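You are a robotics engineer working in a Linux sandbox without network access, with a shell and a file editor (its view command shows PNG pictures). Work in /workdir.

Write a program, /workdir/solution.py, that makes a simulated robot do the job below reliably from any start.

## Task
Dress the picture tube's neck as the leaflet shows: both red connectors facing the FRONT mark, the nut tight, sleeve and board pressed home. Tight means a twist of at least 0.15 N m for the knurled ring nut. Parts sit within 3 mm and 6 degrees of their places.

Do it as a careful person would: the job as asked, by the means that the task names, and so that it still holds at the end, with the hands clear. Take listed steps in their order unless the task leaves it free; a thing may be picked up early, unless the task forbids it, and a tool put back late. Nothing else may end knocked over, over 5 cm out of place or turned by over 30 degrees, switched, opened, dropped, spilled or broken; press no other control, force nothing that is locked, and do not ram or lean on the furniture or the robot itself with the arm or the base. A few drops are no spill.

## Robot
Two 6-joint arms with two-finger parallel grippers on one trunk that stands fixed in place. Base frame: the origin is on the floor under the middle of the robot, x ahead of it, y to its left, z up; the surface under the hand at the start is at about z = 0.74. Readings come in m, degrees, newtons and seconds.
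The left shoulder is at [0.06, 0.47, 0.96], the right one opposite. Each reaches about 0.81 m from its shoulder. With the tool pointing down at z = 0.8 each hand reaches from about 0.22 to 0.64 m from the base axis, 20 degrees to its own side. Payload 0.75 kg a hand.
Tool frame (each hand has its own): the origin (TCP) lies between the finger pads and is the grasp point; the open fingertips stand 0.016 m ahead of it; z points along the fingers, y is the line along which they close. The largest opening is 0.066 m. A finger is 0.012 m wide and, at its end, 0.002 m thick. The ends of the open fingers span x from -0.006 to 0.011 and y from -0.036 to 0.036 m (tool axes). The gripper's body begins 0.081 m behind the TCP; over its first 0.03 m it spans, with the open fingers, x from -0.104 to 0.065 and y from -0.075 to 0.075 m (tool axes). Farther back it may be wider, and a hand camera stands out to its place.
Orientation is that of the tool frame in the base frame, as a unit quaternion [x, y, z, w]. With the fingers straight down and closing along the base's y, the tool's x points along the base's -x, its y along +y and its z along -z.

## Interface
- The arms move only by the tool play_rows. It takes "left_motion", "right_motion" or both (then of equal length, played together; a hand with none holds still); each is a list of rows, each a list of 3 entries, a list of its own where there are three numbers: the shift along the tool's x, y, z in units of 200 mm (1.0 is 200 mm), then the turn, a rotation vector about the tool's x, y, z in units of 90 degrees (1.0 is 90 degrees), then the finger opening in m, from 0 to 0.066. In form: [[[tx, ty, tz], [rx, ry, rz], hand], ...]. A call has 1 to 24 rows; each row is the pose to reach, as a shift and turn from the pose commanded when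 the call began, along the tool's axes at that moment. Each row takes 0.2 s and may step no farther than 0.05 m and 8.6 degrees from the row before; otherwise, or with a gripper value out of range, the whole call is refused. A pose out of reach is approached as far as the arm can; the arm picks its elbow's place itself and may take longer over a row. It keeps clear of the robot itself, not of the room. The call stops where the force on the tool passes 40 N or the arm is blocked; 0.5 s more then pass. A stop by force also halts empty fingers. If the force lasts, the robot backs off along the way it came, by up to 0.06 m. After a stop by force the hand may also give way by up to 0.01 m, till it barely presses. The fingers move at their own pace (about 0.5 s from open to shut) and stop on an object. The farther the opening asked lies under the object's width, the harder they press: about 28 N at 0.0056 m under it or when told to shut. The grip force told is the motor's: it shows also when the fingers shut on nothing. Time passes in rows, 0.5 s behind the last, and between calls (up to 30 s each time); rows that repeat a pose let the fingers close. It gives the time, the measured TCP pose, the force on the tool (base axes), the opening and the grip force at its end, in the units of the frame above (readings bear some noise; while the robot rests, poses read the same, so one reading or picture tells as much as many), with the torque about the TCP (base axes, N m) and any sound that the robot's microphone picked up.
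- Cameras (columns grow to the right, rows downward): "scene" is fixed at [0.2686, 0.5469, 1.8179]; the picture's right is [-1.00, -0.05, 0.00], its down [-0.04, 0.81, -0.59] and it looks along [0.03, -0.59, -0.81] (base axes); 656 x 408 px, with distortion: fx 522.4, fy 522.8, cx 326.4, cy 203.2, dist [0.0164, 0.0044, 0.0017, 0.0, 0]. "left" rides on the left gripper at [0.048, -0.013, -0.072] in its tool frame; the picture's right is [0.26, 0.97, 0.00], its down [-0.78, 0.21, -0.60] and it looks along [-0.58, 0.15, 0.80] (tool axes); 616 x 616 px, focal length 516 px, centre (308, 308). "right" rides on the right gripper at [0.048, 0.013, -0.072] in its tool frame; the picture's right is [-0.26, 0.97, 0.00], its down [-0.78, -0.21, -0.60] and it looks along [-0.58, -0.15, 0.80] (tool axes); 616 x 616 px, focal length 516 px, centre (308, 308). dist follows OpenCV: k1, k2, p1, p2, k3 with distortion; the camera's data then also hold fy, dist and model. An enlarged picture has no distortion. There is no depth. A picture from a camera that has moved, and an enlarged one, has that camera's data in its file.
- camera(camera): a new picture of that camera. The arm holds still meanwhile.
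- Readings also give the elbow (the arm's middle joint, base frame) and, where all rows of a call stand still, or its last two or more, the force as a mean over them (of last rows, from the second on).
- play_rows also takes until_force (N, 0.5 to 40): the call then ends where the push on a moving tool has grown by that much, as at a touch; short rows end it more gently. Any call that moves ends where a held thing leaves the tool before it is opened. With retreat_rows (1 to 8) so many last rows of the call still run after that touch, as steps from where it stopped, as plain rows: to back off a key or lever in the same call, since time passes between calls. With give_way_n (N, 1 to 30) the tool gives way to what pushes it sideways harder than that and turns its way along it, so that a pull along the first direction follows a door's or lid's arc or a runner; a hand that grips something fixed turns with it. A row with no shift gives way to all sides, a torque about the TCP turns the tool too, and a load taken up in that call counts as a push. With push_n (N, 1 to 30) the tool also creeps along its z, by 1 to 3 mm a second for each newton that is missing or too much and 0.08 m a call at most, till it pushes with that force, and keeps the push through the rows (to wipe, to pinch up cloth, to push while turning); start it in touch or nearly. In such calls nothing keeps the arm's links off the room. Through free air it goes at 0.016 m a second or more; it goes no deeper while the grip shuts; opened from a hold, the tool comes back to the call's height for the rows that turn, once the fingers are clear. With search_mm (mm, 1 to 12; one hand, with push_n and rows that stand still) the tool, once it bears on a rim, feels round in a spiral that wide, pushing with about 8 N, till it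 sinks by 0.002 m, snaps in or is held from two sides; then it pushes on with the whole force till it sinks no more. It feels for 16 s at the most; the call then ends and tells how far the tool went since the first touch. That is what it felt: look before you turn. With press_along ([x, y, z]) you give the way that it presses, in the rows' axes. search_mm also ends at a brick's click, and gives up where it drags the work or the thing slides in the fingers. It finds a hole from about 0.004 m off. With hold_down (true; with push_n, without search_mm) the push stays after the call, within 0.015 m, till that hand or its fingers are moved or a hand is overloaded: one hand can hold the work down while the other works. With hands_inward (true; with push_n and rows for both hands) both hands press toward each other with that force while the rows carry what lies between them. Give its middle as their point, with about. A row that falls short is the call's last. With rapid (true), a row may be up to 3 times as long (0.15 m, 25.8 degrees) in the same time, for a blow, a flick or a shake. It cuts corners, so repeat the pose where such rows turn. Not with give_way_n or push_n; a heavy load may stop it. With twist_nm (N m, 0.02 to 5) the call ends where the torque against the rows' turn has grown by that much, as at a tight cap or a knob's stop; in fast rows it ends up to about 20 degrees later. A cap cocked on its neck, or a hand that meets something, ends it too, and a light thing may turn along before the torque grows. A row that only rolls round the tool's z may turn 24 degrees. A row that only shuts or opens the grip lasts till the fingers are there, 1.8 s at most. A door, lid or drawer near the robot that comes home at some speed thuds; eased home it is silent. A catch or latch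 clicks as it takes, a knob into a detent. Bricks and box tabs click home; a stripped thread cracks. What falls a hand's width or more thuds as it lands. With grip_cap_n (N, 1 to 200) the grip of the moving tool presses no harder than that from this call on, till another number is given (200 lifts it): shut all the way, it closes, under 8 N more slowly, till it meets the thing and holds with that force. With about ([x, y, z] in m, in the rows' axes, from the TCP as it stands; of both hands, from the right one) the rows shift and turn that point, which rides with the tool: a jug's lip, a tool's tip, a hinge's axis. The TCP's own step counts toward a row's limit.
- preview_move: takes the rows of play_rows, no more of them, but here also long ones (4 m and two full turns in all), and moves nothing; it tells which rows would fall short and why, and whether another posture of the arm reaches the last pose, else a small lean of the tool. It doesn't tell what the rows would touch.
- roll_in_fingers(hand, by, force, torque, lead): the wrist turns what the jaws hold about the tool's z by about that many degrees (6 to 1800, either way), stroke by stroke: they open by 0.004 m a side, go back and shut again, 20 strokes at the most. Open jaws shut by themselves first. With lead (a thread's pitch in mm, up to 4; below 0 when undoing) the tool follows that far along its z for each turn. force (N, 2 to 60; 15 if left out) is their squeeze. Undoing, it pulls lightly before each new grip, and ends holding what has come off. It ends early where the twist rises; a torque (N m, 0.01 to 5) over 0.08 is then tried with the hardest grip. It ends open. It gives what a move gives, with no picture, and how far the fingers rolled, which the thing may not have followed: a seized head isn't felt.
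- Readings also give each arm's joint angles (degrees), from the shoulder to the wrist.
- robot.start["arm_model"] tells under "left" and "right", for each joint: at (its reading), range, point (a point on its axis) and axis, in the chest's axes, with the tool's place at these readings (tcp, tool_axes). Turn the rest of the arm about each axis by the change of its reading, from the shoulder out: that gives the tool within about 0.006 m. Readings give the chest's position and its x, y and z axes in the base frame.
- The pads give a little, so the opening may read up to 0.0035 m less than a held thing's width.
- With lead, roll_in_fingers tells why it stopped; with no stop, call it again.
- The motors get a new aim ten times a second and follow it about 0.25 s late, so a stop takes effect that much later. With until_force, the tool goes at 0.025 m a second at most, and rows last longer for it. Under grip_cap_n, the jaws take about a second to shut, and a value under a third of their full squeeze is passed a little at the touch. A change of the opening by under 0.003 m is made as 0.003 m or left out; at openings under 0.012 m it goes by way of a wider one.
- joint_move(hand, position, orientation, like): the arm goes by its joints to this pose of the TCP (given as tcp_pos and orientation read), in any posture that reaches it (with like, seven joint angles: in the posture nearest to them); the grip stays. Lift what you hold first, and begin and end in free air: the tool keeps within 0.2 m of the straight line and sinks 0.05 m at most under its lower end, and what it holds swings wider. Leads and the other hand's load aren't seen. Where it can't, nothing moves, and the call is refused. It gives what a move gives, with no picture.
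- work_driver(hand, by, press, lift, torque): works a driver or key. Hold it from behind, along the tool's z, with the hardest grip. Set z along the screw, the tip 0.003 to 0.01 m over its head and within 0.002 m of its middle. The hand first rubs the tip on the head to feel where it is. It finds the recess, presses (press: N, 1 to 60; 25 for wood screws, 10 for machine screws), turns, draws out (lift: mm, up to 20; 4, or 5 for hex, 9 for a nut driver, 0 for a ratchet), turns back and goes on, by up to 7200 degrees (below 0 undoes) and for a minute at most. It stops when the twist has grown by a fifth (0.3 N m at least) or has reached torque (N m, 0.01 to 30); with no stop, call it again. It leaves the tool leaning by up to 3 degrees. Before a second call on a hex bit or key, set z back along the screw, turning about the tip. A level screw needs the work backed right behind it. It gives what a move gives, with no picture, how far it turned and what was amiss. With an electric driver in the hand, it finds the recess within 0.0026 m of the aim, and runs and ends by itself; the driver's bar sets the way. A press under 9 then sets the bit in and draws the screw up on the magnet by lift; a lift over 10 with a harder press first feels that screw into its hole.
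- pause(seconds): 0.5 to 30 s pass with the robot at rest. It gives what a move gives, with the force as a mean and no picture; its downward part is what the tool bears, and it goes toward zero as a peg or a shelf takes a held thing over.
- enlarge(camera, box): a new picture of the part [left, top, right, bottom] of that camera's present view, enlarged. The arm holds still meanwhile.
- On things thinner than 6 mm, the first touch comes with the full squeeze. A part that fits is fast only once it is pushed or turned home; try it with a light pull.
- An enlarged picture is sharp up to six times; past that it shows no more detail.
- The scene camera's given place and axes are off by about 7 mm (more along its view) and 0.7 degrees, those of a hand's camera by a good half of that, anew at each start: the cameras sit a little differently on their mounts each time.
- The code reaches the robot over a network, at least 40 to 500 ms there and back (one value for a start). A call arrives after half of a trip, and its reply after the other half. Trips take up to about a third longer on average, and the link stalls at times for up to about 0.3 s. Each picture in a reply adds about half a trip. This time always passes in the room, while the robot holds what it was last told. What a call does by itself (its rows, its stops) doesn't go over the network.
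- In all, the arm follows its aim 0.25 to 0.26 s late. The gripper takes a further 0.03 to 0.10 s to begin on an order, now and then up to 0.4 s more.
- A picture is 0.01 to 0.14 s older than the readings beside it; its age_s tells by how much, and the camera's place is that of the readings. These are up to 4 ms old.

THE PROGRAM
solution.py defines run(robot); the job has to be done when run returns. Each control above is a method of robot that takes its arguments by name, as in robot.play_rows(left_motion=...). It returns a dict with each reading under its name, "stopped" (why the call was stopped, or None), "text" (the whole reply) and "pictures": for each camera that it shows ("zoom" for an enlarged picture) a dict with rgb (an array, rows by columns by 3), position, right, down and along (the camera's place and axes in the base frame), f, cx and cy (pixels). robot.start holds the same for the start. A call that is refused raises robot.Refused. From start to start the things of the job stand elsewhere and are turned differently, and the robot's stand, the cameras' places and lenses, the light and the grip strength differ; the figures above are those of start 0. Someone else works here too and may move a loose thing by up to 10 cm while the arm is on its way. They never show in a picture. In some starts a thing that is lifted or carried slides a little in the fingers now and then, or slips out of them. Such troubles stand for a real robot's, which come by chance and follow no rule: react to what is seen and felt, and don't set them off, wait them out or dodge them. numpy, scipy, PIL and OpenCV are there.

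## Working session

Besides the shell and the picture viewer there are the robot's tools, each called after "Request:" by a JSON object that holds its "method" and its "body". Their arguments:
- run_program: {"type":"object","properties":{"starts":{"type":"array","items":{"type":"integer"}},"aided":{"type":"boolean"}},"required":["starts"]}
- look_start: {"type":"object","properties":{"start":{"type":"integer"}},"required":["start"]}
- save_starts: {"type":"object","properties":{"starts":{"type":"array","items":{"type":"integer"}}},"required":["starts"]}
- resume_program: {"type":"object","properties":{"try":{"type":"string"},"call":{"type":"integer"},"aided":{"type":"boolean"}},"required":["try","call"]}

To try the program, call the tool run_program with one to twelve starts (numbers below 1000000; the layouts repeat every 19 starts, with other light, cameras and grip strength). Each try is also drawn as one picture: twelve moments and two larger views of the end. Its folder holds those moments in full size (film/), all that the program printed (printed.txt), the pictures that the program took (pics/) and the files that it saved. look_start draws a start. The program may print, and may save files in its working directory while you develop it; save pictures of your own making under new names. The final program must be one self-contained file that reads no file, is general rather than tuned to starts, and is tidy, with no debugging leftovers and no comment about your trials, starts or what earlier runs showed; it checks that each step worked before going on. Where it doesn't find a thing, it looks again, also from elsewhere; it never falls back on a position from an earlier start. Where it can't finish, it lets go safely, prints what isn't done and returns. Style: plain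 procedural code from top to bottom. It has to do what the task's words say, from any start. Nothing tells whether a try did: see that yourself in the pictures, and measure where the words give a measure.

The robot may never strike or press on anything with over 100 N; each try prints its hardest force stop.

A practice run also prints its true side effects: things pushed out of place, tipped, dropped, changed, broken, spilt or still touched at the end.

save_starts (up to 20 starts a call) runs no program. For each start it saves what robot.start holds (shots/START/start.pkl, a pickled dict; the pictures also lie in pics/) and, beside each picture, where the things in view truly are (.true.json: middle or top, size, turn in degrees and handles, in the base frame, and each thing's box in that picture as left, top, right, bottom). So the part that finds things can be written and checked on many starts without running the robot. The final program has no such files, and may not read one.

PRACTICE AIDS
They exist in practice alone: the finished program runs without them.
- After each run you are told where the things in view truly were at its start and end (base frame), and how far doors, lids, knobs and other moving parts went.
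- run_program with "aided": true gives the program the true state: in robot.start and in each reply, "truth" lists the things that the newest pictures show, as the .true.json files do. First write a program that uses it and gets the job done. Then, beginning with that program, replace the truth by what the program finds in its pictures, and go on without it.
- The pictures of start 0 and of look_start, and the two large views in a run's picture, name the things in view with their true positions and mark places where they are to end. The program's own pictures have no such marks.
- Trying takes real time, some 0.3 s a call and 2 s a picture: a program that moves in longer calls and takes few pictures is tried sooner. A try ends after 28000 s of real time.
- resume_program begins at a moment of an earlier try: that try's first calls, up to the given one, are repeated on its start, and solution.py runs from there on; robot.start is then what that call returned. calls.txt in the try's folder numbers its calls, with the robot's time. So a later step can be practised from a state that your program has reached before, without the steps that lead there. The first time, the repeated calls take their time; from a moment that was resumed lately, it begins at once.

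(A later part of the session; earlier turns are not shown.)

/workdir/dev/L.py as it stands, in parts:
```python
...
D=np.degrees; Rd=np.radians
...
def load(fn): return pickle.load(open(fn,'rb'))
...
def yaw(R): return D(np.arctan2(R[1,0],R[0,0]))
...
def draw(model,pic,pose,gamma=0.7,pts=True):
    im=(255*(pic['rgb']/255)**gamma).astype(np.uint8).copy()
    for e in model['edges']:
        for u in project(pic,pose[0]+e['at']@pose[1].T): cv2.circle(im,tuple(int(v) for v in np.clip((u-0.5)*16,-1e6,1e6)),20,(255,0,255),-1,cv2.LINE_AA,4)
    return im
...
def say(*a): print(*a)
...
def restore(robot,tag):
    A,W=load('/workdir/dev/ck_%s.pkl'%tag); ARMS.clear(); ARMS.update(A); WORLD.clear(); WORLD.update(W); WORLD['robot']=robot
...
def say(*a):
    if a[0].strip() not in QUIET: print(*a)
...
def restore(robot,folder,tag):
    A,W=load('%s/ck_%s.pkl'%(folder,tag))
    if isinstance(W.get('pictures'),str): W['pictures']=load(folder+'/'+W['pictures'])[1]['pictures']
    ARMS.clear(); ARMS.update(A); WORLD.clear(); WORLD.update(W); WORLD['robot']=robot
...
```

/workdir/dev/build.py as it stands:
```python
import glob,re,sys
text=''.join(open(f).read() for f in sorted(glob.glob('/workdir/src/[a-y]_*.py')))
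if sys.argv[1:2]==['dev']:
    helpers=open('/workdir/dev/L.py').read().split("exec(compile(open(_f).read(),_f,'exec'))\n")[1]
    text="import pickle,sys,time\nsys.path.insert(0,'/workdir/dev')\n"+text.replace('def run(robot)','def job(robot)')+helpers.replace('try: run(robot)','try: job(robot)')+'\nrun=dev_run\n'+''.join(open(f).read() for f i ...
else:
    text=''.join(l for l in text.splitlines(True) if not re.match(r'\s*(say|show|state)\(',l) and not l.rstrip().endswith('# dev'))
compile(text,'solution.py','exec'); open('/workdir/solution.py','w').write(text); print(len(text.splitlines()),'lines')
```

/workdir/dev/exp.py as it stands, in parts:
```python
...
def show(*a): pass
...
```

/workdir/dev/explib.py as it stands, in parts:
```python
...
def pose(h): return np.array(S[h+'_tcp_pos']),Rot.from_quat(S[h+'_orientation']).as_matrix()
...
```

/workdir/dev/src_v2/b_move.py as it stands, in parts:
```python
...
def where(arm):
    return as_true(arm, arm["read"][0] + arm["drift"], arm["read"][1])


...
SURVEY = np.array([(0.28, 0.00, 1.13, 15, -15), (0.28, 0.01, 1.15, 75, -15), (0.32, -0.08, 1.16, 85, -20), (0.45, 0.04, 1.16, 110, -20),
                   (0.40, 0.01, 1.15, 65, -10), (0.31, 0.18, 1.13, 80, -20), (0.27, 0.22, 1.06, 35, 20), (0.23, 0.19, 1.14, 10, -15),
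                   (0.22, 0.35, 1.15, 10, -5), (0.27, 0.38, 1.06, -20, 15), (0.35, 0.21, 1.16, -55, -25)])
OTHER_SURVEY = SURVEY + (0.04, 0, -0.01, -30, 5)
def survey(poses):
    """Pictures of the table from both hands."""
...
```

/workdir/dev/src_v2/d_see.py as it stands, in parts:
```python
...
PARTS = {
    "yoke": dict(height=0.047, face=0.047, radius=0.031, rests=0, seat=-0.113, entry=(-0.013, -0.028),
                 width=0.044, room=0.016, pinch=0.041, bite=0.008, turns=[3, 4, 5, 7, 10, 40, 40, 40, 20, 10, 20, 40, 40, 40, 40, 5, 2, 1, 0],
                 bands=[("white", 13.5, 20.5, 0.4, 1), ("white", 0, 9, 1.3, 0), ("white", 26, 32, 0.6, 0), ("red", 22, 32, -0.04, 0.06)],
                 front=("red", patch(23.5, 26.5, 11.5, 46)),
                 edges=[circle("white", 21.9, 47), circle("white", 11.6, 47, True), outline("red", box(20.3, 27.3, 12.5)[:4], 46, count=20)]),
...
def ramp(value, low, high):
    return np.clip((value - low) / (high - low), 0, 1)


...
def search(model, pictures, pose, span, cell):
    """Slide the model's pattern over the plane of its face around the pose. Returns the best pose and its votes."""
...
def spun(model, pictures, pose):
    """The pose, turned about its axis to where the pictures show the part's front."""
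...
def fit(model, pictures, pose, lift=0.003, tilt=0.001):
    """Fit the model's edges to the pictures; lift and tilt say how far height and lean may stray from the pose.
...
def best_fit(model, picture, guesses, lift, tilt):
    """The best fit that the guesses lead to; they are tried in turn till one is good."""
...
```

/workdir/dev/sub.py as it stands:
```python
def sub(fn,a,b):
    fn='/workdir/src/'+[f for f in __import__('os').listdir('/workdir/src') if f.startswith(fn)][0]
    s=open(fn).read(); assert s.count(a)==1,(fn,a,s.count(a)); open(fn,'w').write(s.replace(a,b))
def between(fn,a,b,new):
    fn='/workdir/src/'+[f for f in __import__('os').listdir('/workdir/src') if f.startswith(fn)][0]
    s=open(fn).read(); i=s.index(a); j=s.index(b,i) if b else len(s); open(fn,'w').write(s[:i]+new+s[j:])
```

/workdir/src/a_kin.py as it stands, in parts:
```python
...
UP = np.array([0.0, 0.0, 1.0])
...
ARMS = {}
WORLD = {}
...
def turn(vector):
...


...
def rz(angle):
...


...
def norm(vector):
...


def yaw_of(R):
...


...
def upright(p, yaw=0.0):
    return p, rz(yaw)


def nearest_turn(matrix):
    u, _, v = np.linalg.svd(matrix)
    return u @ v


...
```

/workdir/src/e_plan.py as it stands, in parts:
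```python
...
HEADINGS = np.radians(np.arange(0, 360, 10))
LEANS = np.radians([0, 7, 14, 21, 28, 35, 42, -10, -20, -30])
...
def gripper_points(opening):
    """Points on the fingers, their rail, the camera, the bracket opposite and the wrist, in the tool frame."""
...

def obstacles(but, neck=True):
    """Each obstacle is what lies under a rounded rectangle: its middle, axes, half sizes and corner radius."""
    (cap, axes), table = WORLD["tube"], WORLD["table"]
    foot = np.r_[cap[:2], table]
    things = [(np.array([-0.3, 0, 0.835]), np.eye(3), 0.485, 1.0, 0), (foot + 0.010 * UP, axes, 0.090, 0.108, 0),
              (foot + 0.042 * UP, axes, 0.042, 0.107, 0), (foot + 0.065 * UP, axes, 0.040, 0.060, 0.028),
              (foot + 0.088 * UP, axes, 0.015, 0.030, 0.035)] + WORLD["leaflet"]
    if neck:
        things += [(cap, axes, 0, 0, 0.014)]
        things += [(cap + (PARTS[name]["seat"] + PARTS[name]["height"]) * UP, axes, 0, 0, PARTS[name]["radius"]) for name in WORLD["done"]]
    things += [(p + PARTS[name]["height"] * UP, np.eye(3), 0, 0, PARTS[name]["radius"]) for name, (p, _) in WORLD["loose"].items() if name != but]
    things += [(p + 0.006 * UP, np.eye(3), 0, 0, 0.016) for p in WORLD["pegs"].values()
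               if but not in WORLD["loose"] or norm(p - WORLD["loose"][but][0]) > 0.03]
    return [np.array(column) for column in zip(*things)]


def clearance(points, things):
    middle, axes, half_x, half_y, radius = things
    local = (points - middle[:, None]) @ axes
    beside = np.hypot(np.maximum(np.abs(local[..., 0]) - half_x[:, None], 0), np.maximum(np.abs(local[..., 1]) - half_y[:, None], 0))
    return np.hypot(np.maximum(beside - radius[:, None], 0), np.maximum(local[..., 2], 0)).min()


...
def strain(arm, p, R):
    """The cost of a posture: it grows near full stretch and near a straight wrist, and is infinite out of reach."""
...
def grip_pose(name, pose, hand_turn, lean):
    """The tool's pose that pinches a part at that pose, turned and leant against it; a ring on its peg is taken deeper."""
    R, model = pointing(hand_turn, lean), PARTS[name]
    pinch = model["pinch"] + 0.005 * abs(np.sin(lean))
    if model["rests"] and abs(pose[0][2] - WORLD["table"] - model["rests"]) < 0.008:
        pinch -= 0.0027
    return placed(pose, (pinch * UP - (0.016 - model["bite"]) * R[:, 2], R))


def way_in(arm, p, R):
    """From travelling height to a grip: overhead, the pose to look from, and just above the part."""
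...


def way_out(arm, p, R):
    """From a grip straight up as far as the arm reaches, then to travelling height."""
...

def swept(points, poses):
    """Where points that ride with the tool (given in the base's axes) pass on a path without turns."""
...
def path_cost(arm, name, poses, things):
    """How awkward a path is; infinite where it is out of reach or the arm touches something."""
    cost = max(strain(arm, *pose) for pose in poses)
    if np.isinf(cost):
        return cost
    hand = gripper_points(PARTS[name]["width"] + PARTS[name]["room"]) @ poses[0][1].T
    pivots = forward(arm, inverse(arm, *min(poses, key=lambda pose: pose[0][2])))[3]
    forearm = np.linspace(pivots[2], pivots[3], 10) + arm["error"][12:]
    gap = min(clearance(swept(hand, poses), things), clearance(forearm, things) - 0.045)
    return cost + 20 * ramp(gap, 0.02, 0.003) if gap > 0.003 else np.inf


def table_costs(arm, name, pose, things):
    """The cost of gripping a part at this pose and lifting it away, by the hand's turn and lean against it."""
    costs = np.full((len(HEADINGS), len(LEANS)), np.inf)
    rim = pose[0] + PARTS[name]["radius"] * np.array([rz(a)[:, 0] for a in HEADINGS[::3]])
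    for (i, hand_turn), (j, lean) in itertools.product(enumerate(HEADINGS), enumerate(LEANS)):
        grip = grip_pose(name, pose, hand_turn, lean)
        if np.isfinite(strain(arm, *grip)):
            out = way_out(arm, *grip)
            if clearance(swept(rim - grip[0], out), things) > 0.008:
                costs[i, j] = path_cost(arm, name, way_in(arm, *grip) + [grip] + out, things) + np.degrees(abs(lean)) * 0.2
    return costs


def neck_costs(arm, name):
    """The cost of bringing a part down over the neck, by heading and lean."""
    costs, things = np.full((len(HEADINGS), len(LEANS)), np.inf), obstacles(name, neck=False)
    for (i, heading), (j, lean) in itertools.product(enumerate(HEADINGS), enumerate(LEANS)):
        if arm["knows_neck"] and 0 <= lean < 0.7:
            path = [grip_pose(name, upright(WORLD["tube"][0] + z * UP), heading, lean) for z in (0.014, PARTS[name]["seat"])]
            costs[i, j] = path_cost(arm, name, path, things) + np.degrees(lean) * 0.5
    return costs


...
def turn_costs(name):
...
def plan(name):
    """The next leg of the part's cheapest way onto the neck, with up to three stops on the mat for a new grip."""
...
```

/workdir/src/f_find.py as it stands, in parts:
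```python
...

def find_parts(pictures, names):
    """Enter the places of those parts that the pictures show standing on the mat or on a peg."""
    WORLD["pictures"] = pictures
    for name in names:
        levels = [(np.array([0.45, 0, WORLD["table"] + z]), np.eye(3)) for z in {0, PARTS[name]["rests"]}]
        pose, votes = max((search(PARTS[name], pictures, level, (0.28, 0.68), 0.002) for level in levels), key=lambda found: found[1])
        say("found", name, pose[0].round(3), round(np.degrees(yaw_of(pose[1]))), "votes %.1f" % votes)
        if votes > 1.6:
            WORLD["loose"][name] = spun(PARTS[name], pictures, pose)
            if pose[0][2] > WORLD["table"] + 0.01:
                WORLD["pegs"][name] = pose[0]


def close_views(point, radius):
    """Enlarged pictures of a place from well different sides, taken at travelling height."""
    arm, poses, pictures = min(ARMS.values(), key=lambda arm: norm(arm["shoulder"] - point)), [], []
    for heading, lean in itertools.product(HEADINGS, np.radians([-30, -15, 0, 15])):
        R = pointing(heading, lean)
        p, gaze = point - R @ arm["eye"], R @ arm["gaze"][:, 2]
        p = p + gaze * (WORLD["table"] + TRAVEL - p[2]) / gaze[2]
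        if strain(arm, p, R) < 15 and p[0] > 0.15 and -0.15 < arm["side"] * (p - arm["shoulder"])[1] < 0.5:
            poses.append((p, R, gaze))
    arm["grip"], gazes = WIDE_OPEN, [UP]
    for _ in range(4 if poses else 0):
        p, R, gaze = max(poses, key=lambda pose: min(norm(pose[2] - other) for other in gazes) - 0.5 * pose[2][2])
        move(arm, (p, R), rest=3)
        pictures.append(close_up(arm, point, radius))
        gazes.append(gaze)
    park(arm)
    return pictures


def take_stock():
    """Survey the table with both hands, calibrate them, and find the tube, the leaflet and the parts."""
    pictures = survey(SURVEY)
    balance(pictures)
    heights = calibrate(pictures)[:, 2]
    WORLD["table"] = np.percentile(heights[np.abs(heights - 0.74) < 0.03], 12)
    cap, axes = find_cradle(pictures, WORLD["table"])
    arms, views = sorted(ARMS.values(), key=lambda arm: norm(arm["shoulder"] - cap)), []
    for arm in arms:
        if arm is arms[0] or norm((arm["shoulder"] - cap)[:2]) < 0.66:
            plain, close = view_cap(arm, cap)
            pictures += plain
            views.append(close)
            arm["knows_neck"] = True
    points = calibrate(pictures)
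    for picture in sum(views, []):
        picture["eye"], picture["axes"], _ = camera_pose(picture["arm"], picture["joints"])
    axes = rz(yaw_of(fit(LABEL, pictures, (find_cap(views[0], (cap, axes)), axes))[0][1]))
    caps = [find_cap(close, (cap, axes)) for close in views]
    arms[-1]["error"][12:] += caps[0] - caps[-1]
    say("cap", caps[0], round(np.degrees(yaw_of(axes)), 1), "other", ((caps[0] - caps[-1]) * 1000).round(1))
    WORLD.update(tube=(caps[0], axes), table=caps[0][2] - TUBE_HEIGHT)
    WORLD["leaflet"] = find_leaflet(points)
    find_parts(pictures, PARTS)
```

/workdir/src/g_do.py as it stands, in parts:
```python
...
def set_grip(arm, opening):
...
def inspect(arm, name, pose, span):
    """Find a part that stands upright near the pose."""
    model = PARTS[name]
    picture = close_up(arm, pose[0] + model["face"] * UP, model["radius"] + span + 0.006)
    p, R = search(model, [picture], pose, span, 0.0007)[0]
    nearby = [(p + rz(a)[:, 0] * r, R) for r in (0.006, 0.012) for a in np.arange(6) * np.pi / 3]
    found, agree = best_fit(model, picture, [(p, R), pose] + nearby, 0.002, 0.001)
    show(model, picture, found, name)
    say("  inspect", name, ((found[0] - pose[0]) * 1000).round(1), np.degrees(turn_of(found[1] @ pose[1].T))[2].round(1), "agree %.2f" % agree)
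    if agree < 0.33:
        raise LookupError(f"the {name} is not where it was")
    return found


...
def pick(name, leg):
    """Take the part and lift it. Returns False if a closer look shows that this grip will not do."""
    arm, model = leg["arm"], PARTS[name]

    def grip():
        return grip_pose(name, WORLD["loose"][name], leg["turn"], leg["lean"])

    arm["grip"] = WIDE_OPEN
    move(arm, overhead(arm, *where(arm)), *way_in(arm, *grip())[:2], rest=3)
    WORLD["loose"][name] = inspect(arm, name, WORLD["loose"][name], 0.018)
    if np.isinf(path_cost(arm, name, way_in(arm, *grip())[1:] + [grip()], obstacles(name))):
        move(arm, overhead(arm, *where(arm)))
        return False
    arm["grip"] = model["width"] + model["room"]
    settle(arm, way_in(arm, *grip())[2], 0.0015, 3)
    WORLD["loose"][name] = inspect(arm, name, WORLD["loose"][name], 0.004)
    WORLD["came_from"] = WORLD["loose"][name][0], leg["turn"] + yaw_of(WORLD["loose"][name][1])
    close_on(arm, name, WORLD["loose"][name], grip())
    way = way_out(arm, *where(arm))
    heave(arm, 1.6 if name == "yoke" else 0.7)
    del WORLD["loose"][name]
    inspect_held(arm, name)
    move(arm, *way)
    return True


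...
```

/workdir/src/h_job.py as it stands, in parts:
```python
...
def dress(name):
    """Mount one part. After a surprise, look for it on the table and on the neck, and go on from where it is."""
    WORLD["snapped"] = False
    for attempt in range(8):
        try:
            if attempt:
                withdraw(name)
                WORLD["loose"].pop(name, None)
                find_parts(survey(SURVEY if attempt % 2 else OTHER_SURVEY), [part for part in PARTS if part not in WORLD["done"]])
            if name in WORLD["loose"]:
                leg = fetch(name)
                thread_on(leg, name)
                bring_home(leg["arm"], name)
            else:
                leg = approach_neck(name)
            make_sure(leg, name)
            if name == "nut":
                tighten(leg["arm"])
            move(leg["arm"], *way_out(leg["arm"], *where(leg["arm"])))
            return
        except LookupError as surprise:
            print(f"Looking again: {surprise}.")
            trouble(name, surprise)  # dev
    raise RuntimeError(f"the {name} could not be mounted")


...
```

View /workdir/pics/a.png

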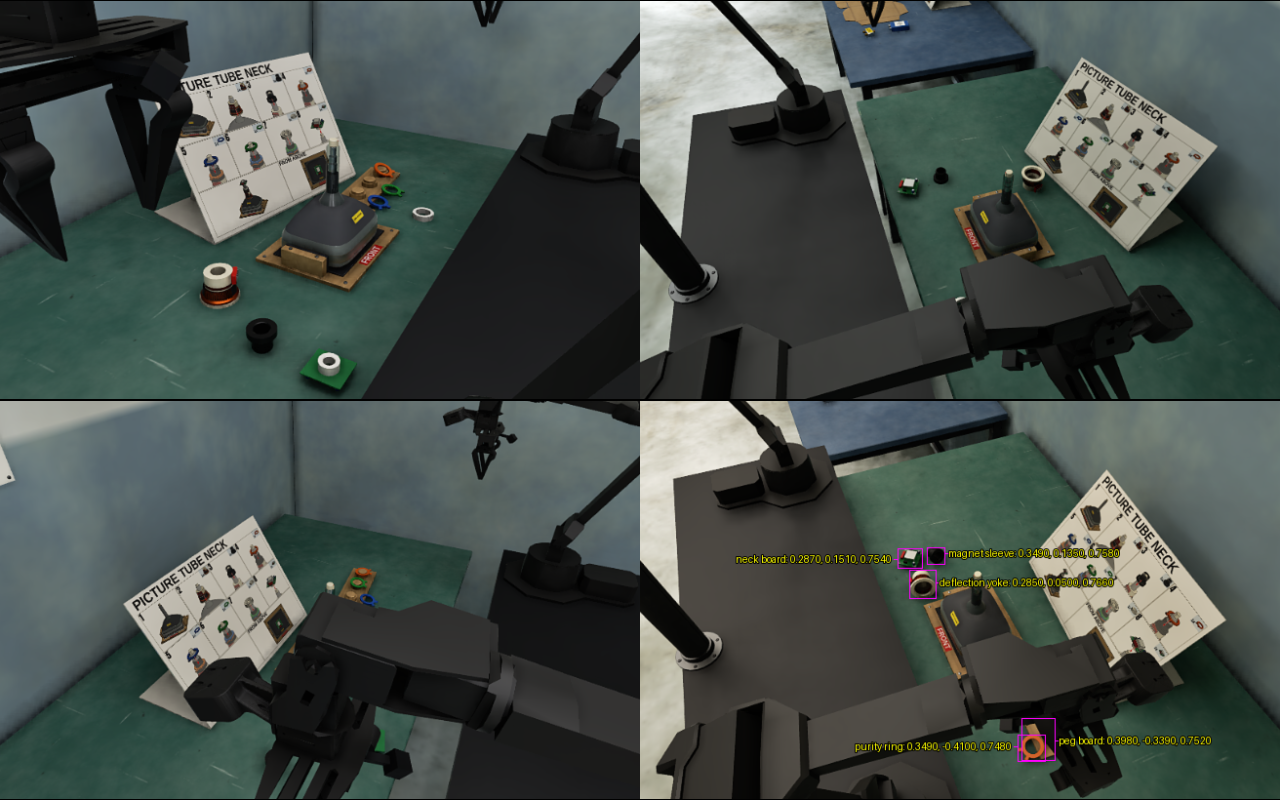

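```bash
cd /workdir && cat > dev/y1.py <<'EOF'
exec(open('/workdir/dev/L.py').read())
import glob
from multiprocessing import Pool
cases=[(f.split('/')[-2][4:],)+c for f in sorted(glob.glob('/workdir/runs/037_start*/drops.pkl')) for c in load(f)]
def leaning_pose(model, views, rough):
    leans = [np.eye(3)] + [turn(0.35 * rz(a)[:, 0]) for a in np.arange(8) * np.pi / 4]
    guesses = [max((search(model, views, (rough + z * UP, R), 0.02, 0.001) for z in np.arange(-0.012, 0.03, 0.004)), key=lambda found: found[1]) for R in leans]
    fits=[fit(model, views, spun(model, views, g[0]), 0.01, 0.3) for g in guesses]
    best=max(fits,key=lambda f:f[1])
    best=max(best,fit(model, views, spun(model, views, best[0]), 0.01, 0.3),key=lambda f:f[1])
    return best,[round(g[1],1) for g in guesses],[round(f[1],2) for f in fits]
def do(c):
    tag,name,t,views,table=c; t0=time.time(); model=PARTS[name]
    rough=np.r_[np.array(t['centre'][:2])+[0.008,-0.006],table+(0.018 if t['centre'][2]>0.752 and 'ring' in name else 0)]
    (pose,agree),v,f=leaning_pose(model,views,rough)
    mid=pose[0]+pose[1][:,2]*model['height']/2
    s='%s %s true tilt %d yaw %d | tilt %.0f yaw %.0f d %s agree %.2f n=%d %.0fs %s'%(tag,name,t['tilt'],t['yaw'],D(np.arccos(pose[1][2,2])),yaw(pose[1])+90,((mid-t['centre']-[0,0,table-0.74])*1000).round(0),agree,len(views),time.time()-t0,np.array(f))
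    return s,[cv2.resize(draw(model,v,pose),(200,200),interpolation=cv2.INTER_AREA) for v in views]
if __name__=='__main__':
    R=Pool(4).map(do,cases)
    for s,_ in R: print(s)
    ims=[i for _,v in R for i in v[:2]]
    while len(ims)%10: ims.append(ims[0]*0)
    cv2.imwrite('/workdir/pics/a.png',np.vstack([np.hstack(ims[i:i+10]) for i in range(0,len(ims),10)])[...,::-1])
EOF
nproc; OMP_NUM_THREADS=1 python3 dev/y1.py
```

```text
2
start1 orange ring true tilt 24 yaw -76 | tilt 24 yaw -74 d [-2. -2.  0.] agree 0.35 n=4 12s [0.29 0.26 0.11 0.13 0.18 0.16 0.35 0.35 0.32]
start1 blue ring true tilt 12 yaw -121 | tilt 11 yaw 237 d [-2. -3.  1.] agree 0.38 n=4 13s [0.34 0.34 0.31 0.29 0.28 0.27 0.35 0.38 0.36]
start1 green ring true tilt 11 yaw -85 | tilt 10 yaw -86 d [-2. -2. -0.] agree 0.39 n=4 13s [0.35 0.33 0.33 0.16 0.22 0.28 0.35 0.33 0.39]
start1 board true tilt 180 yaw -179 | tilt 23 yaw 80 d [-18. -29. -24.] agree 0.04 n=4 10s [0.03 0.03 0.02 0.03 0.02 0.02 0.02 0.03 0.04]
start11 orange ring true tilt 12 yaw -68 | tilt 12 yaw -68 d [ 3.  1. -0.] agree 0.55 n=4 13s [0.54 0.54 0.54 0.42 0.41 0.41 0.32 0.55 0.54]
start11 blue ring true tilt 12 yaw -98 | tilt 12 yaw 261 d [ 3. -1. -0.] agree 0.49 n=4 13s [0.49 0.39 0.33 0.28 0.4  0.39 0.4  0.48 0.49]
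start11 green ring true tilt 11 yaw -74 | tilt 11 yaw -72 d [ 3.  1. -0.] agree 0.47 n=4 12s [0.44 0.34 0.35 0.25 0.19 0.47 0.46 0.46 0.42]
start11 board true tilt 180 yaw -163 | tilt 22 yaw 92 d [-13. -32. -23.] agree 0.05 n=4 10s [0.02 0.03 0.02 0.02 0.03 0.02 0.01 0.02 0.05]
start13 orange ring true tilt 25 yaw -87 | tilt 24 yaw -88 d [ 1. -0.  0.] agree 0.43 n=4 13s [0.16 0.2  0.16 0.16 0.17 0.22 0.42 0.43 0.43]
start13 blue ring true tilt 12 yaw -118 | tilt 11 yaw 241 d [ 2. -2.  1.] agree 0.59 n=4 13s [0.58 0.58 0.52 0.3  0.29 0.32 0.58 0.58 0.59]
start13 green ring true tilt 11 yaw -90 | tilt 11 yaw 269 d [ 2. -1.  0.] agree 0.59 n=4 13s [0.59 0.59 0.38 0.51 0.38 0.42 0.59 0.59 0.58]
start16 orange ring true tilt 14 yaw -78 | tilt 13 yaw -77 d [8. 7. 3.] agree 0.47 n=4 13s [0.45 0.46 0.43 0.36 0.25 0.24 0.46 0.46 0.47]
start16 blue ring true tilt 29 yaw -112 | tilt 28 yaw 244 d [6. 6. 2.] agree 0.47 n=4 12s [0.38 0.42 0.21 0.14 0.1  0.14 0.18 0.47 0.42]
start16 sleeve true tilt 107 yaw -119 | tilt 22 yaw 91 d [-3.  6.  5.] agree 0.12 n=4 9s [0.09 0.07 0.07 0.07 0.08 0.1  0.1  0.08 0.08]
start16 yoke true tilt 102 yaw 140 | tilt 25 yaw -8 d [ -3.  18. -18.] agree 0.14 n=4 9s [0.09 0.14 0.06 0.1  0.14 0.13 0.08 0.09 0.06]
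start2 orange ring true tilt 0 yaw -60 | tilt 0 yaw -60 d [4. 3. 0.] agree 0.47 n=4 13s [0.45 0.46 0.46 0.44 0.46 0.46 0.45 0.44 0.47]
start2 blue ring true tilt 25 yaw -85 | tilt 26 yaw -85 d [5. 1. 1.] agree 0.46 n=4 13s [0.2  0.4  0.2  0.16 0.22 0.16 0.44 0.46 0.44]
start2 green ring true tilt 24 yaw -65 | tilt 20 yaw -60 d [3. 4. 1.] agree 0.41 n=4 12s [0.35 0.38 0.23 0.19 0.18 0.33 0.36 0.4  0.41]
start2 board true tilt 180 yaw -172 | tilt 8 yaw 90 d [-10. -25. -12.] agree 0.06 n=4 10s [0.06 0.03 0.03 0.02 0.05 0.04 0.03 0.04 0.02]
start2 sleeve true tilt 106 yaw -34 | tilt 6 yaw 90 d [-2.  1.  4.] agree 0.14 n=4 9s [0.14 0.07 0.1  0.07 0.08 0.06 0.07 0.09 0.1 ]
start4 orange ring true tilt 25 yaw -95 | tilt 25 yaw 265 d [ 0. -1.  0.] agree 0.51 n=4 13s [0.37 0.28 0.21 0.14 0.17 0.18 0.5  0.51 0.39]
start4 blue ring true tilt 28 yaw -121 | tilt 29 yaw 234 d [ 1. -3. -0.] agree 0.44 n=4 13s [0.2  0.44 0.17 0.13 0.24 0.23 0.36 0.44 0.44]
start4 green ring true tilt 13 yaw -99 | tilt 12 yaw 262 d [ 1. -2.  2.] agree 0.47 n=4 12s [0.47 0.45 0.36 0.42 0.41 0.4  0.45 0.43 0.45]
start6 orange ring true tilt 24 yaw -76 | tilt 24 yaw -72 d [ 5. -2.  1.] agree 0.50 n=4 13s [0.21 0.23 0.17 0.16 0.17 0.36 0.5  0.5  0.5 ]
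start6 sleeve true tilt 23 yaw -92 | tilt 23 yaw 89 d [ 5. -2. -0.] agree 0.55 n=4 8s [0.21 0.09 0.55 0.54 0.2  0.17 0.14 0.09 0.08]
start6 yoke true tilt 180 yaw 54 | tilt 19 yaw -23 d [19.  2. -0.] agree 0.14 n=4 7s [0.12 0.14 0.13 0.13 0.11 0.11 0.1  0.14 0.14]
start9 orange ring true tilt 24 yaw -81 | tilt 24 yaw -77 d [ 1. -1. -1.] agree 0.32 n=4 9s [0.31 0.25 0.19 0.16 0.18 0.28 0.32 0.31 0.27]
start9 green ring true tilt 25 yaw -88 | tilt 22 yaw -90 d [ 0. -3.  2.] agree 0.37 n=4 6s [0.33 0.33 0.12 0.15 0.18 0.19 0.37 0.37 0.37]
start9 board true tilt 180 yaw -75 | tilt 22 yaw 106 d [-3.  0. -9.] agree 0.05 n=4 8s [0.04 0.05 0.04 0.03 0.05 0.04 0.03 0.05 0.04]
start9 sleeve true tilt 107 yaw 101 | tilt 21 yaw 91 d [ 3. -6. 16.] agree 0.09 n=4 5s [0.09 0.08 0.09 0.08 0.09 0.08 0.06 0.08 0.08]
```

View /workdir/pics/a.png

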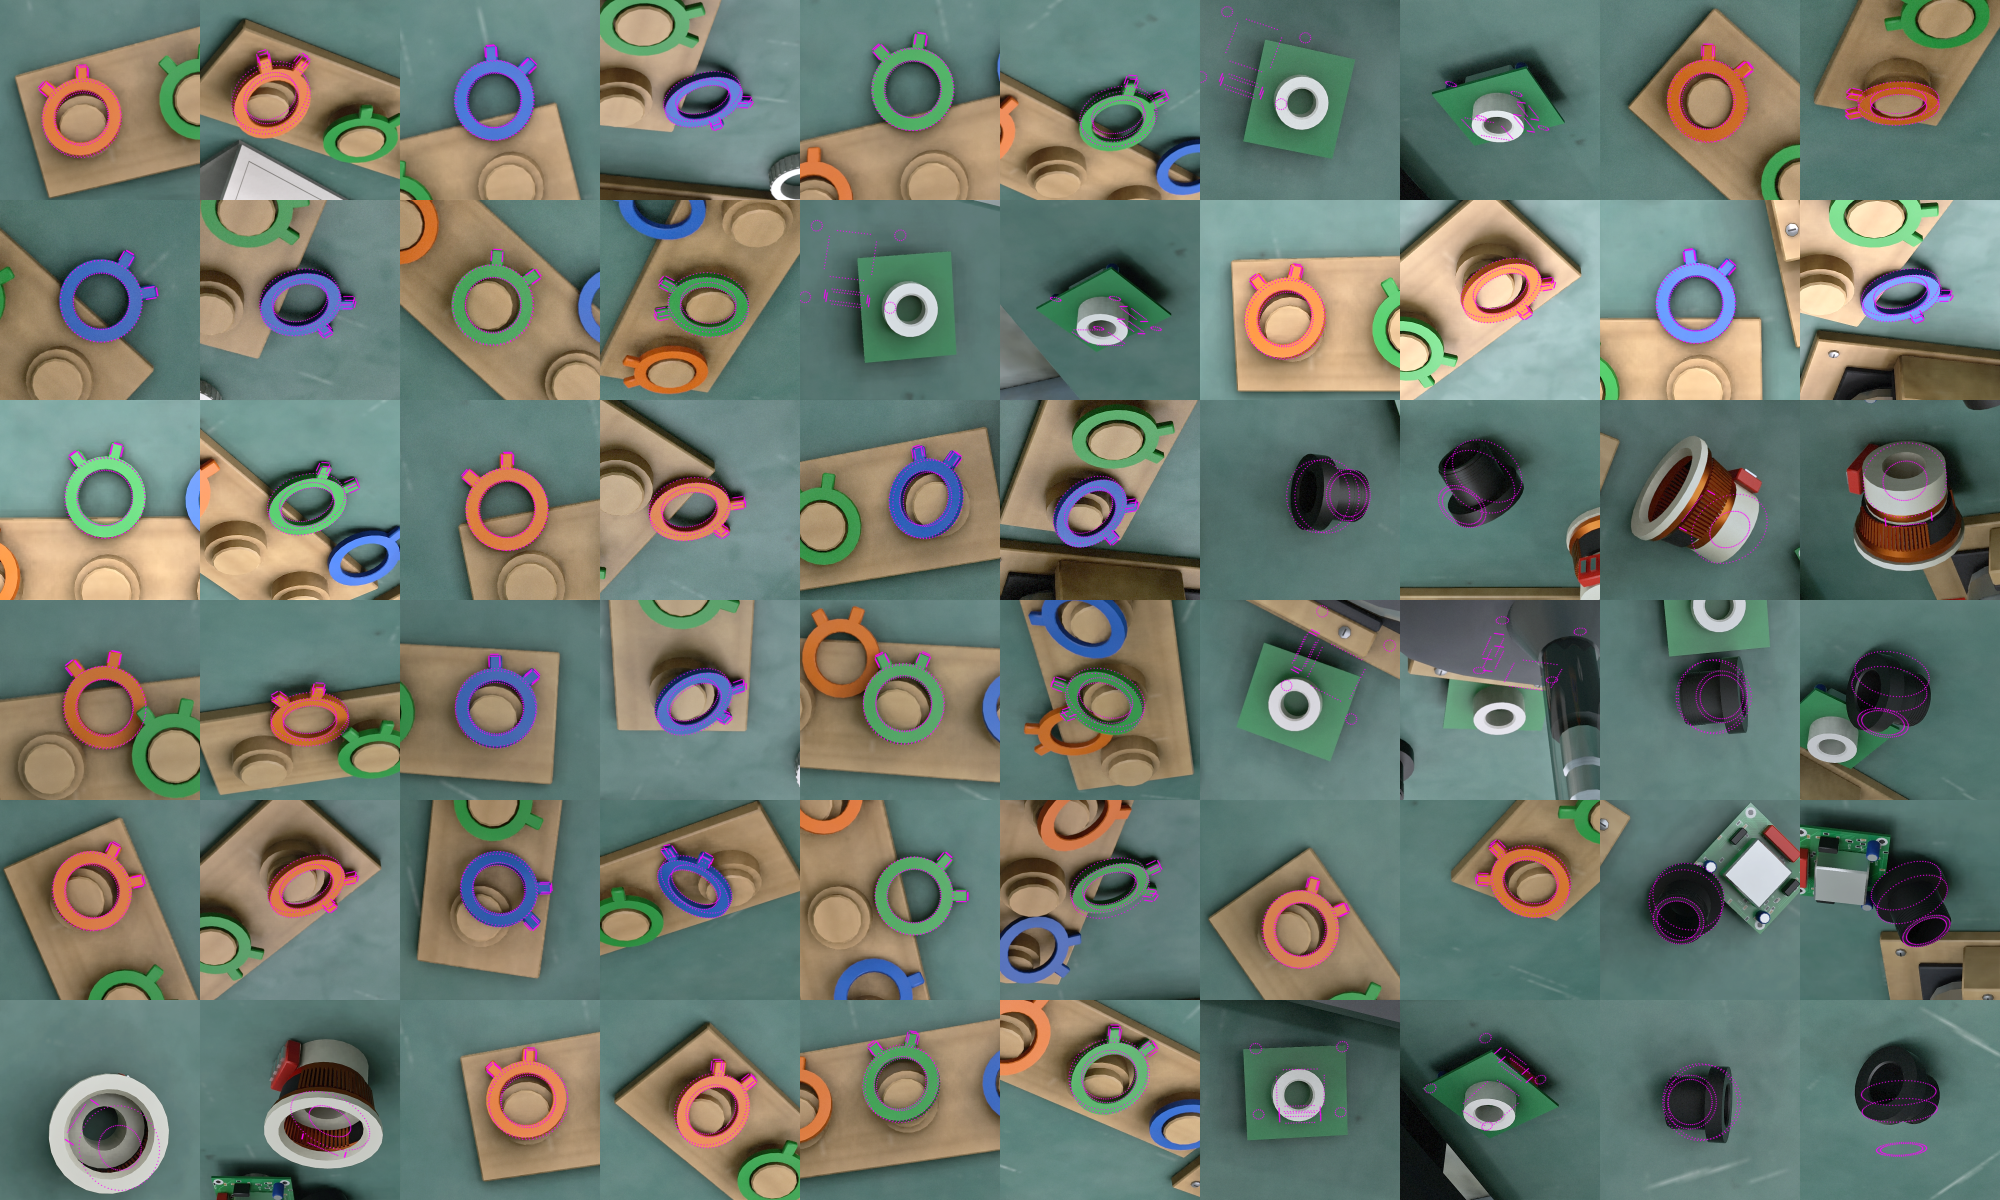

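```bash
cd /workdir && python3 - <<'EOF'
import sys; sys.path.insert(0,'dev')
from sub import *
sub('a','''def nearest_turn(matrix):''','''def tilt_of(R):
    return np.arccos(np.clip(R[2, 2], -1, 1))


def nearest_turn(matrix):''')
between('e','def obstacles','def clearance','''def on_peg(name, pose):
    return PARTS[name]["rests"] and abs(pose[0][2] - WORLD["table"] - PARTS[name]["rests"]) < 0.005 and tilt_of(pose[1]) < 0.1


def floor_under(name, pose):
    return pose[0][2] - PARTS[name]["width"] / 2 * np.sin(tilt_of(pose[1]))


def obstacles(but, neck=True):
    """Each obstacle is what lies under a rounded rectangle: its middle, axes, half sizes and corner radius."""
    (cap, axes), table, pegs = WORLD["tube"], WORLD["table"], list(WORLD["pegs"].values())
    foot = np.r_[cap[:2], table]
    things = [(np.array([-0.3, 0, 0.835]), np.eye(3), 0.485, 1.0, 0), (foot + 0.010 * UP, axes, 0.090, 0.108, 0),
              (foot + 0.042 * UP, axes, 0.042, 0.107, 0), (foot + 0.065 * UP, axes, 0.040, 0.060, 0.028),
              (foot + 0.088 * UP, axes, 0.015, 0.030, 0.035)] + WORLD["leaflet"]
    if neck:
        things += [(cap, axes, 0, 0, 0.014)]
        things += [(cap + (PARTS[name]["seat"] + PARTS[name]["height"]) * UP, axes, 0, 0, PARTS[name]["radius"]) for name in WORLD["done"]]
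    for name, (p, R) in WORLD["loose"].items():
        top, model = p + PARTS[name]["height"] * UP, PARTS[name]
        if name != but:
            things += [(top, R, 0, 0, 0.022), (top + 0.024 * R[:, 0], R, 0.003, 0.012, 0.003)] if model["rests"] else [(top, R, 0, 0, model["radius"])]
    for peg in pegs:
        row = rz(np.arctan2(*(pegs[0] - pegs[-1])[1::-1]))
        things += [(peg + 0.003 * UP, row, 0, 0, 0.012), (peg - 0.003 * UP, row, 0, 0, 0.015), (peg - 0.013 * UP, row, 0.03, 0.034, 0)]
    return [np.array(column) for column in zip(*things)]


''')
sub('e','''    if model["rests"] and abs(pose[0][2] - WORLD["table"] - model["rests"]) < 0.008:
''','''    if on_peg(name, pose):
''')
between('e','def table_costs','def neck_costs','''def grip_cost(arm, name, pose, hand_turn, lean, things):
    """The cost of gripping a part at this pose and lifting it away. What it rests on is no obstacle, but a floor."""
    model, grip, floor = PARTS[name], grip_pose(name, pose, hand_turn, lean), floor_under(name, pose)
    if np.isinf(strain(arm, *grip)):
        return np.inf
    things, out = [column[things[0][:, 2] > floor + 0.004] for column in things], way_out(arm, *grip)
    rim = pose[0] + model["radius"] * np.c_[np.cos(HEADINGS), np.sin(HEADINGS), 0 * HEADINGS][::3]
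    under = floor - (gripper_points(model["width"] + model["room"]) @ grip[1][2]).min() - grip[0][2]
    if under > 0.005 or clearance(swept(rim - grip[0], out), things) < 0.008:
        return np.inf
    return path_cost(arm, name, way_in(arm, *grip) + [grip] + out, things) + np.degrees(abs(lean)) * 0.2 + 20 * ramp(under, 0.002, 0.005)


def table_costs(arm, name, pose, things):
    return np.array([[grip_cost(arm, name, pose, hand_turn, lean, things) for lean in LEANS] for hand_turn in HEADINGS])


''')
sub('g','''np.isinf(path_cost(arm, name, way_in(arm, *grip())[1:] + [grip()], obstacles(name)))''','''np.isinf(grip_cost(arm, name, WORLD["loose"][name], leg["turn"], leg["lean"], obstacles(name)))''')
sub('g','''best_fit(model, picture, [(p, R), pose] + nearby, 0.002, 0.001)''','''best_fit(model, picture, [(p, R), pose] + nearby, 0.002, 0.03 if tilt_of(R) > 0.05 else 0.001)''')
between('f','def find_parts','def close_views','''def likely_places(name, pictures, levels):
    """Where the pictures best show the part standing at each of these heights, with the votes; the best first."""
    planes = [upright(np.array([0.45, 0, WORLD["table"] + z])) for z in levels]
    return sorted((search(PARTS[name], pictures, plane, (0.28, 0.68), 0.002) for plane in planes), key=lambda found: -found[1])


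def enter(name, pose):
    WORLD["loose"][name] = pose
    if on_peg(name, pose):
        WORLD["pegs"][name] = pose[0]


def find_parts(pictures, names):
    """Enter the places of those parts that the pictures show standing on the mat or on a peg."""
    WORLD["pictures"] = pictures
    for name in names:
        pose, votes = likely_places(name, pictures, {0, PARTS[name]["rests"]})[0]
        say("found", name, pose[0].round(3), "votes %.1f" % votes)
        if votes > 1.6:
            enter(name, spun(PARTS[name], pictures, pose))


''')
sub('f','def take_stock():','''def leaning_pose(model, views, place):
    """The pose that best fits the views of a part that may lean or be raised, and how well it does."""
    fits = []
    for R in [np.eye(3)] + [turn(0.35 * rz(a)[:, 0]) for a in np.arange(8) * np.pi / 4]:
        found = [search(model, views, (place + z * UP, R), 0.02, 0.001) for z in np.arange(-0.012, 0.025, 0.004)]
        fits.append(fit(model, views, spun(model, views, max(found, key=lambda f: f[1])[0]), 0.01, 0.3))
    best = max(fits, key=lambda f: f[1])
    return max(best, fit(model, views, spun(model, views, best[0]), 0.01, 0.3), key=lambda f: f[1])


def find_stray(name, pictures):
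    """Look closely at the likeliest places of a part that was moved or has fallen, and enter it where it is seen."""
    model, tried = PARTS[name], [WORLD["tube"][0]]
    for (place, _), votes in likely_places(name, pictures, (0, 0.009, 0.018, 0.04, 0.06)):
        if votes < 0.1 or min(norm((place - other)[:2]) for other in tried) < 0.03:
            continue
        tried.append(place)
        views = close_views(place + model["face"] * UP, model["radius"] + 0.025)
        (p, R), agree = leaning_pose(model, views, place) if views else (upright(place), 0)
        show(model, views[0], (p, R), name)
        say("stray", name, place.round(3), "votes %.1f" % votes, p.round(4), "tilt %.0f agree %.2f" % (np.degrees(tilt_of(R)), agree))
        if agree > 0.24:
            return enter(name, (p, R) if tilt_of(R) > 0.1 else upright(p, yaw_of(R)))


def take_stock():''')
sub('h','''                find_parts(survey(SURVEY if attempt % 2 else OTHER_SURVEY), [part for part in PARTS if part not in WORLD["done"]])
''','''                find_parts(survey(SURVEY if attempt % 2 else OTHER_SURVEY), [part for part in PARTS if part not in WORLD["done"] + [name]])
                find_stray(name, WORLD["pictures"])
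''')
EOF
cat dev/v2.py | head -40
```

```text
import sys; sys.path.insert(0,'/workdir/dev')
from L import *
import glob
for fn in sorted(glob.glob('/workdir/dev/w??.pkl')):
    if len(sys.argv)>1 and fn[-6:-4] not in sys.argv[1:]: continue
    ARMS.clear(); WORLD.clear(); load_world(fn); t0=time.time(); WORLD['done']=[]; balance(WORLD['pictures'])
    cap=WORLD['tube'][0]
    for a in ARMS.values(): a['knows_neck']=norm((cap-a['shoulder'])[:2])<0.66
    out=[]
    for name in PARTS:
        legs=[]
        if __import__('os').environ.get('ONLY','') not in name: del WORLD['loose'][name]; WORLD['done'].append(name); continue
        try:
            for k in range(5):
                leg=plan(name); legs.append('%s%.0f/%.0f(%.0f)'%(leg['arm']['name'][0],D(leg['lean']),D(leg['turn']),leg['cost']))
                if leg['spot'] is None: break
                WORLD['loose'][name]=(leg['spot'],rz(leg['heading']-leg['turn']))
        except RuntimeError as e: legs.append('FAIL')
        del WORLD['loose'][name]; WORLD['done'].append(name)
        out.append(name[:3]+':'+'>'.join(legs))
    print(fn[-6:-4],*['%.2f'%norm((cap-a['shoulder'])[:2]) for a in ARMS.values()],' '.join(out),'%.0fs'%(time.time()-t0),flush=True)
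```

```bash
cd /workdir && cat > dev/y2.py <<'EOF'
exec(open('/workdir/dev/L.py').read())
import glob
for d in sorted(glob.glob('/workdir/runs/037_start*')):
    for name,t,views,table in load(d+'/drops.pkl'):
        if t['tilt']>40: continue
        restore(None,d,'stock'); model=PARTS[name]
        WORLD['done']=list(PARTS)[:list(PARTS).index(name)]
        for n in WORLD['done']: del WORLD['loose'][n]
        rough=np.r_[np.array(t['centre'][:2])+[0.008,-0.006],table+(0.018 if t['centre'][2]>0.752 and 'ring' in name else 0)]
        (p,R),agree=leaning_pose(model,views,rough)
        enter(name,(p, R) if tilt_of(R) > 0.1 else upright(p, yaw_of(R)))
        n=[np.isfinite(table_costs(a,name,WORLD['loose'][name],obstacles(name))+turn_costs(name)).sum() for a in ARMS.values()]
        try:
            leg=plan(name); g=grip_pose(name,WORLD['loose'][name],leg['turn'],leg['lean'])
            s='%s lean %.0f turn %.0f cost %.0f spot %s world tilt %.0f roll %.0f'%(leg['arm']['name'],D(leg['lean']),D(leg['turn']),leg['cost'],leg['spot'],180-D(tilt_of(g[1])),D(np.arcsin(g[1][2,1])))
        except RuntimeError as e: s='FAIL'
        print(d[-7:],name,t['tilt'],'floor %.0f'%((floor_under(name,WORLD['loose'][name])-table)*1000),n,s,flush=True)
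EOF
(OMP_NUM_THREADS=1 python3 dev/y2.py > /tmp/y2.txt 2>&1 &) ; OMP_NUM_THREADS=1 timeout 560 python3 dev/v2.py; cat /tmp/y2.txt
```

```text
19 0.39 0.75 yok:r35/270(41) sle:r7/60(11) ora:r0/180(1) blu:r0/170(1) gre:r0/180(1) nut:r0/260(9) boa:r0/0(0) 6s
20 0.53 0.63 yok:l28/150(37) sle:l28/260(21) ora:r0/200(3) blu:r0/180(1) gre:r0/190(2) nut:r0/250(2) boa:l0/180(58)>r0/180(5) 21s
21 0.47 0.72 yok:r14/0(29) sle:r35/40(32) ora:r0/180(0) blu:r0/180(0) gre:r0/180(0) nut:r0/170(1) boa:l-10/0(45)>r0/0(7) 21s
22 0.54 0.63 yok:l35/90(48) sle:l28/290(21) ora:r0/180(2) blu:r0/180(2) gre:r0/180(2) nut:r7/80(8) boa:r42/180(69)>r0/0(4) 36s
23 0.61 0.62 yok:l28/270(84)>l35/160(26) sle:l28/280(20) ora:r14/210(29) blu:r21/200(20) gre:r21/180(23) nut:r21/300(15) boa:l0/0(60)>l35/180(30) 36s
24 0.43 0.70 yok:r14/180(17) sle:r0/110(4) ora:r0/180(0) blu:r0/180(0) gre:r0/180(0) nut:r7/240(7) boa:r14/0(16) 5s
26 0.44 0.74 yok:r0/180(3) sle:r35/40(31) ora:r-10/180(35)>r0/180(0) blu:r0/180(8) gre:r7/350(13) nut:r0/190(13) boa:l0/180(47)>r7/0(11) 29s
27 0.47 0.72 yok:r21/90(32) sle:l21/350(44)>r0/10(6) ora:r0/180(0) blu:r0/180(0) gre:r0/180(0) nut:r0/10(5) boa:r0/0(1) 23s
28 0.46 0.72 yok:r0/270(18) sle:l-10/180(57)>r14/10(16) ora:r0/180(0) blu:r0/160(17) gre:r0/180(0) nut:r7/170(6) boa:r0/0(7) 22s
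29 0.50 0.61 yok:r0/160(8) sle:l28/300(22) ora:r0/180(2) blu:r0/180(0) gre:r0/180(0) nut:r7/190(5) boa:r7/0(23) 5s
30 0.61 0.70 yok:l14/270(87)>r28/190(21) sle:l-20/100(54)>r21/80(16) ora:r14/200(21) blu:r14/200(21) gre:r14/200(21) nut:r21/90(15) boa:l7/180(60)>r28/180(22) 52s
31 0.56 0.56 yok:r14/90(64)>r14/200(12) sle:l7/260(9) ora:r0/180(7) blu:r7/200(11) gre:r0/180(7) nut:r14/90(13) boa:l0/0(61)>l14/180(14) 28s
32 0.47 0.65 yok:l35/90(48) sle:l35/240(27) ora:r0/180(0) blu:r0/180(0) gre:r0/180(0) nut:r0/240(3) boa:l0/0(41)>r7/0(11) 26s
33 0.53 0.63 yok:r0/180(12) sle:l28/280(20) ora:r0/180(2) blu:r0/180(2) gre:r0/180(2) nut:r7/200(5) boa:l0/180(51)>r21/180(21) 18s
34 0.47 0.65 yok:l35/90(39) sle:l35/250(24) ora:r0/180(0) blu:r0/180(0) gre:r0/180(0) nut:r7/190(9) boa:r0/0(22) 5s
35 0.47 0.65 yok:l35/150(36) sle:l35/260(24) ora:r0/180(0) blu:r0/160(2) gre:r0/180(0) nut:r7/190(10) boa:l0/180(41)>r7/0(11) 14s
36 0.43 0.69 yok:r0/180(6) sle:r14/20(16) ora:r0/180(0) blu:r0/180(0) gre:r0/180(0) nut:r7/170(5) boa:r0/0(11) 4s
_start1 orange ring 24 floor 11 [np.int64(22), np.int64(0)] right lean 14 turn 340 cost 38 spot None world tilt 10 roll 1
_start1 blue ring 12 floor 2 [np.int64(110), np.int64(0)] right lean 0 turn 190 cost 11 spot None world tilt 11 roll 5
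_start1 green ring 11 floor 1 [np.int64(59), np.int64(0)] right lean 0 turn 180 cost 29 spot None world tilt 10 roll -1
start11 orange ring 12 floor 17 [np.int64(71), np.int64(0)] right lean 21 turn 200 cost 21 spot None world tilt 28 roll 11
start11 blue ring 12 floor 1 [np.int64(81), np.int64(0)] right lean 21 turn 180 cost 49 spot None world tilt 33 roll 3
start11 green ring 11 floor 17 [np.int64(54), np.int64(0)] right lean 14 turn 210 cost 41 spot None world tilt 20 roll -11
start13 orange ring 25 floor 11 [np.int64(21), np.int64(0)] right lean -20 turn 180 cost 44 spot [ 0.53  -0.35   0.738] world tilt 4 roll 1
start13 blue ring 12 floor 1 [np.int64(88), np.int64(0)] right lean 0 turn 160 cost 13 spot None world tilt 11 roll 7
start13 green ring 11 floor 1 [np.int64(74), np.int64(0)] right lean 7 turn 0 cost 9 spot None world tilt 4 roll 2
start16 orange ring 14 floor 4 [np.int64(24), np.int64(0)] right lean 14 turn 330 cost 21 spot None world tilt 3 roll -3
start16 blue ring 29 floor 10 [np.int64(5), np.int64(0)] right lean -20 turn 170 cost 81 spot [ 0.3    -0.27    0.7388] world tilt 31 roll 28
_start2 orange ring 0 floor 8 [np.int64(0), np.int64(0)] FAIL
_start2 blue ring 25 floor 11 [np.int64(23), np.int64(0)] right lean 7 turn 340 cost 32 spot None world tilt 19 roll -9
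_start2 green ring 24 floor 13 [np.int64(39), np.int64(0)] right lean 0 turn 170 cost 22 spot None world tilt 20 roll -7
_start4 orange ring 25 floor 10 [np.int64(67), np.int64(0)] right lean -10 turn 200 cost 62 spot [ 0.37   -0.18    0.7408] world tilt 16 roll -8
_start4 blue ring 28 floor 7 [np.int64(4), np.int64(0)] right lean 35 turn 150 cost 97 spot [ 0.37   -0.18    0.7408] world tilt 37 roll 28
_start4 green ring 13 floor 3 [np.int64(95), np.int64(0)] right lean 21 turn 180 cost 42 spot None world tilt 33 roll 3
_start6 orange ring 24 floor 12 [np.int64(56), np.int64(0)] right lean 0 turn 200 cost 66 spot [ 0.32   -0.16    0.7428] world tilt 24 roll -17
_start6 sleeve 23 floor 2 [np.int64(0), np.int64(0)] FAIL
_start9 orange ring 24 floor 9 [np.int64(22), np.int64(0)] right lean 14 turn 330 cost 42 spot None world tilt 10 roll -3
_start9 green ring 25 floor 12 [np.int64(21), np.int64(0)] right lean -20 turn 180 cost 40 spot [ 0.52   -0.32    0.7413] world tilt 5 roll 5
```

```bash
cd /workdir && python3 - <<'EOF'
import sys; sys.path.insert(0,'dev')
from sub import *
sub('e','''    return cost + 20 * ramp(gap, 0.02, 0.003) if gap > 0.003 else np.inf''','''    return cost + np.interp(gap, (0, 0.003, 0.02), (200, 20, 0)) if gap > 0 else np.inf''')
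EOF
cat > dev/sab.py <<'EOF'
_pick=pick; DROPPED=set()
def pick(name,leg):
    global move
    rng=np.random.default_rng(int(abs(WORLD['tube'][0][0])*1e6)+len(name)+len(WORLD['done']))
    if name in DROPPED or rng.random()>SAB.get(name,0): return _pick(name,leg)
    m0=move
    def m(arm,*goals,**k):
        if name in WORLD['loose'] or arm['load'] is None: return m0(arm,*goals,**k)
        DROPPED.add(name); h=rng.choice(HEIGHTS); path=[where(arm)]+list(goals); pts=np.concatenate([np.linspace(a[0],b[0],20) for a,b in zip(path,path[1:])])
        q=pts[np.argmin(abs(pts[:,2]-path[0][0][2]+0.035-h))]; m0(arm,(q,goals[0][1])); g=arm['grip']
        set_grip(arm,arm['opening']+0.008); set_grip(arm,g); raise LookupError('TEST DROP from %.2f'%h)
    move=m
    try: return _pick(name,leg)
    finally: move=m0
SAB={'orange ring':0.8,'blue ring':0.8,'green ring':0.8,'nut':0.3}; HEIGHTS=[0.06,0.08,0.1,0.15]
EOF
python3 dev/build.py dev dev/sab.py
```

```text
1483 lines
```

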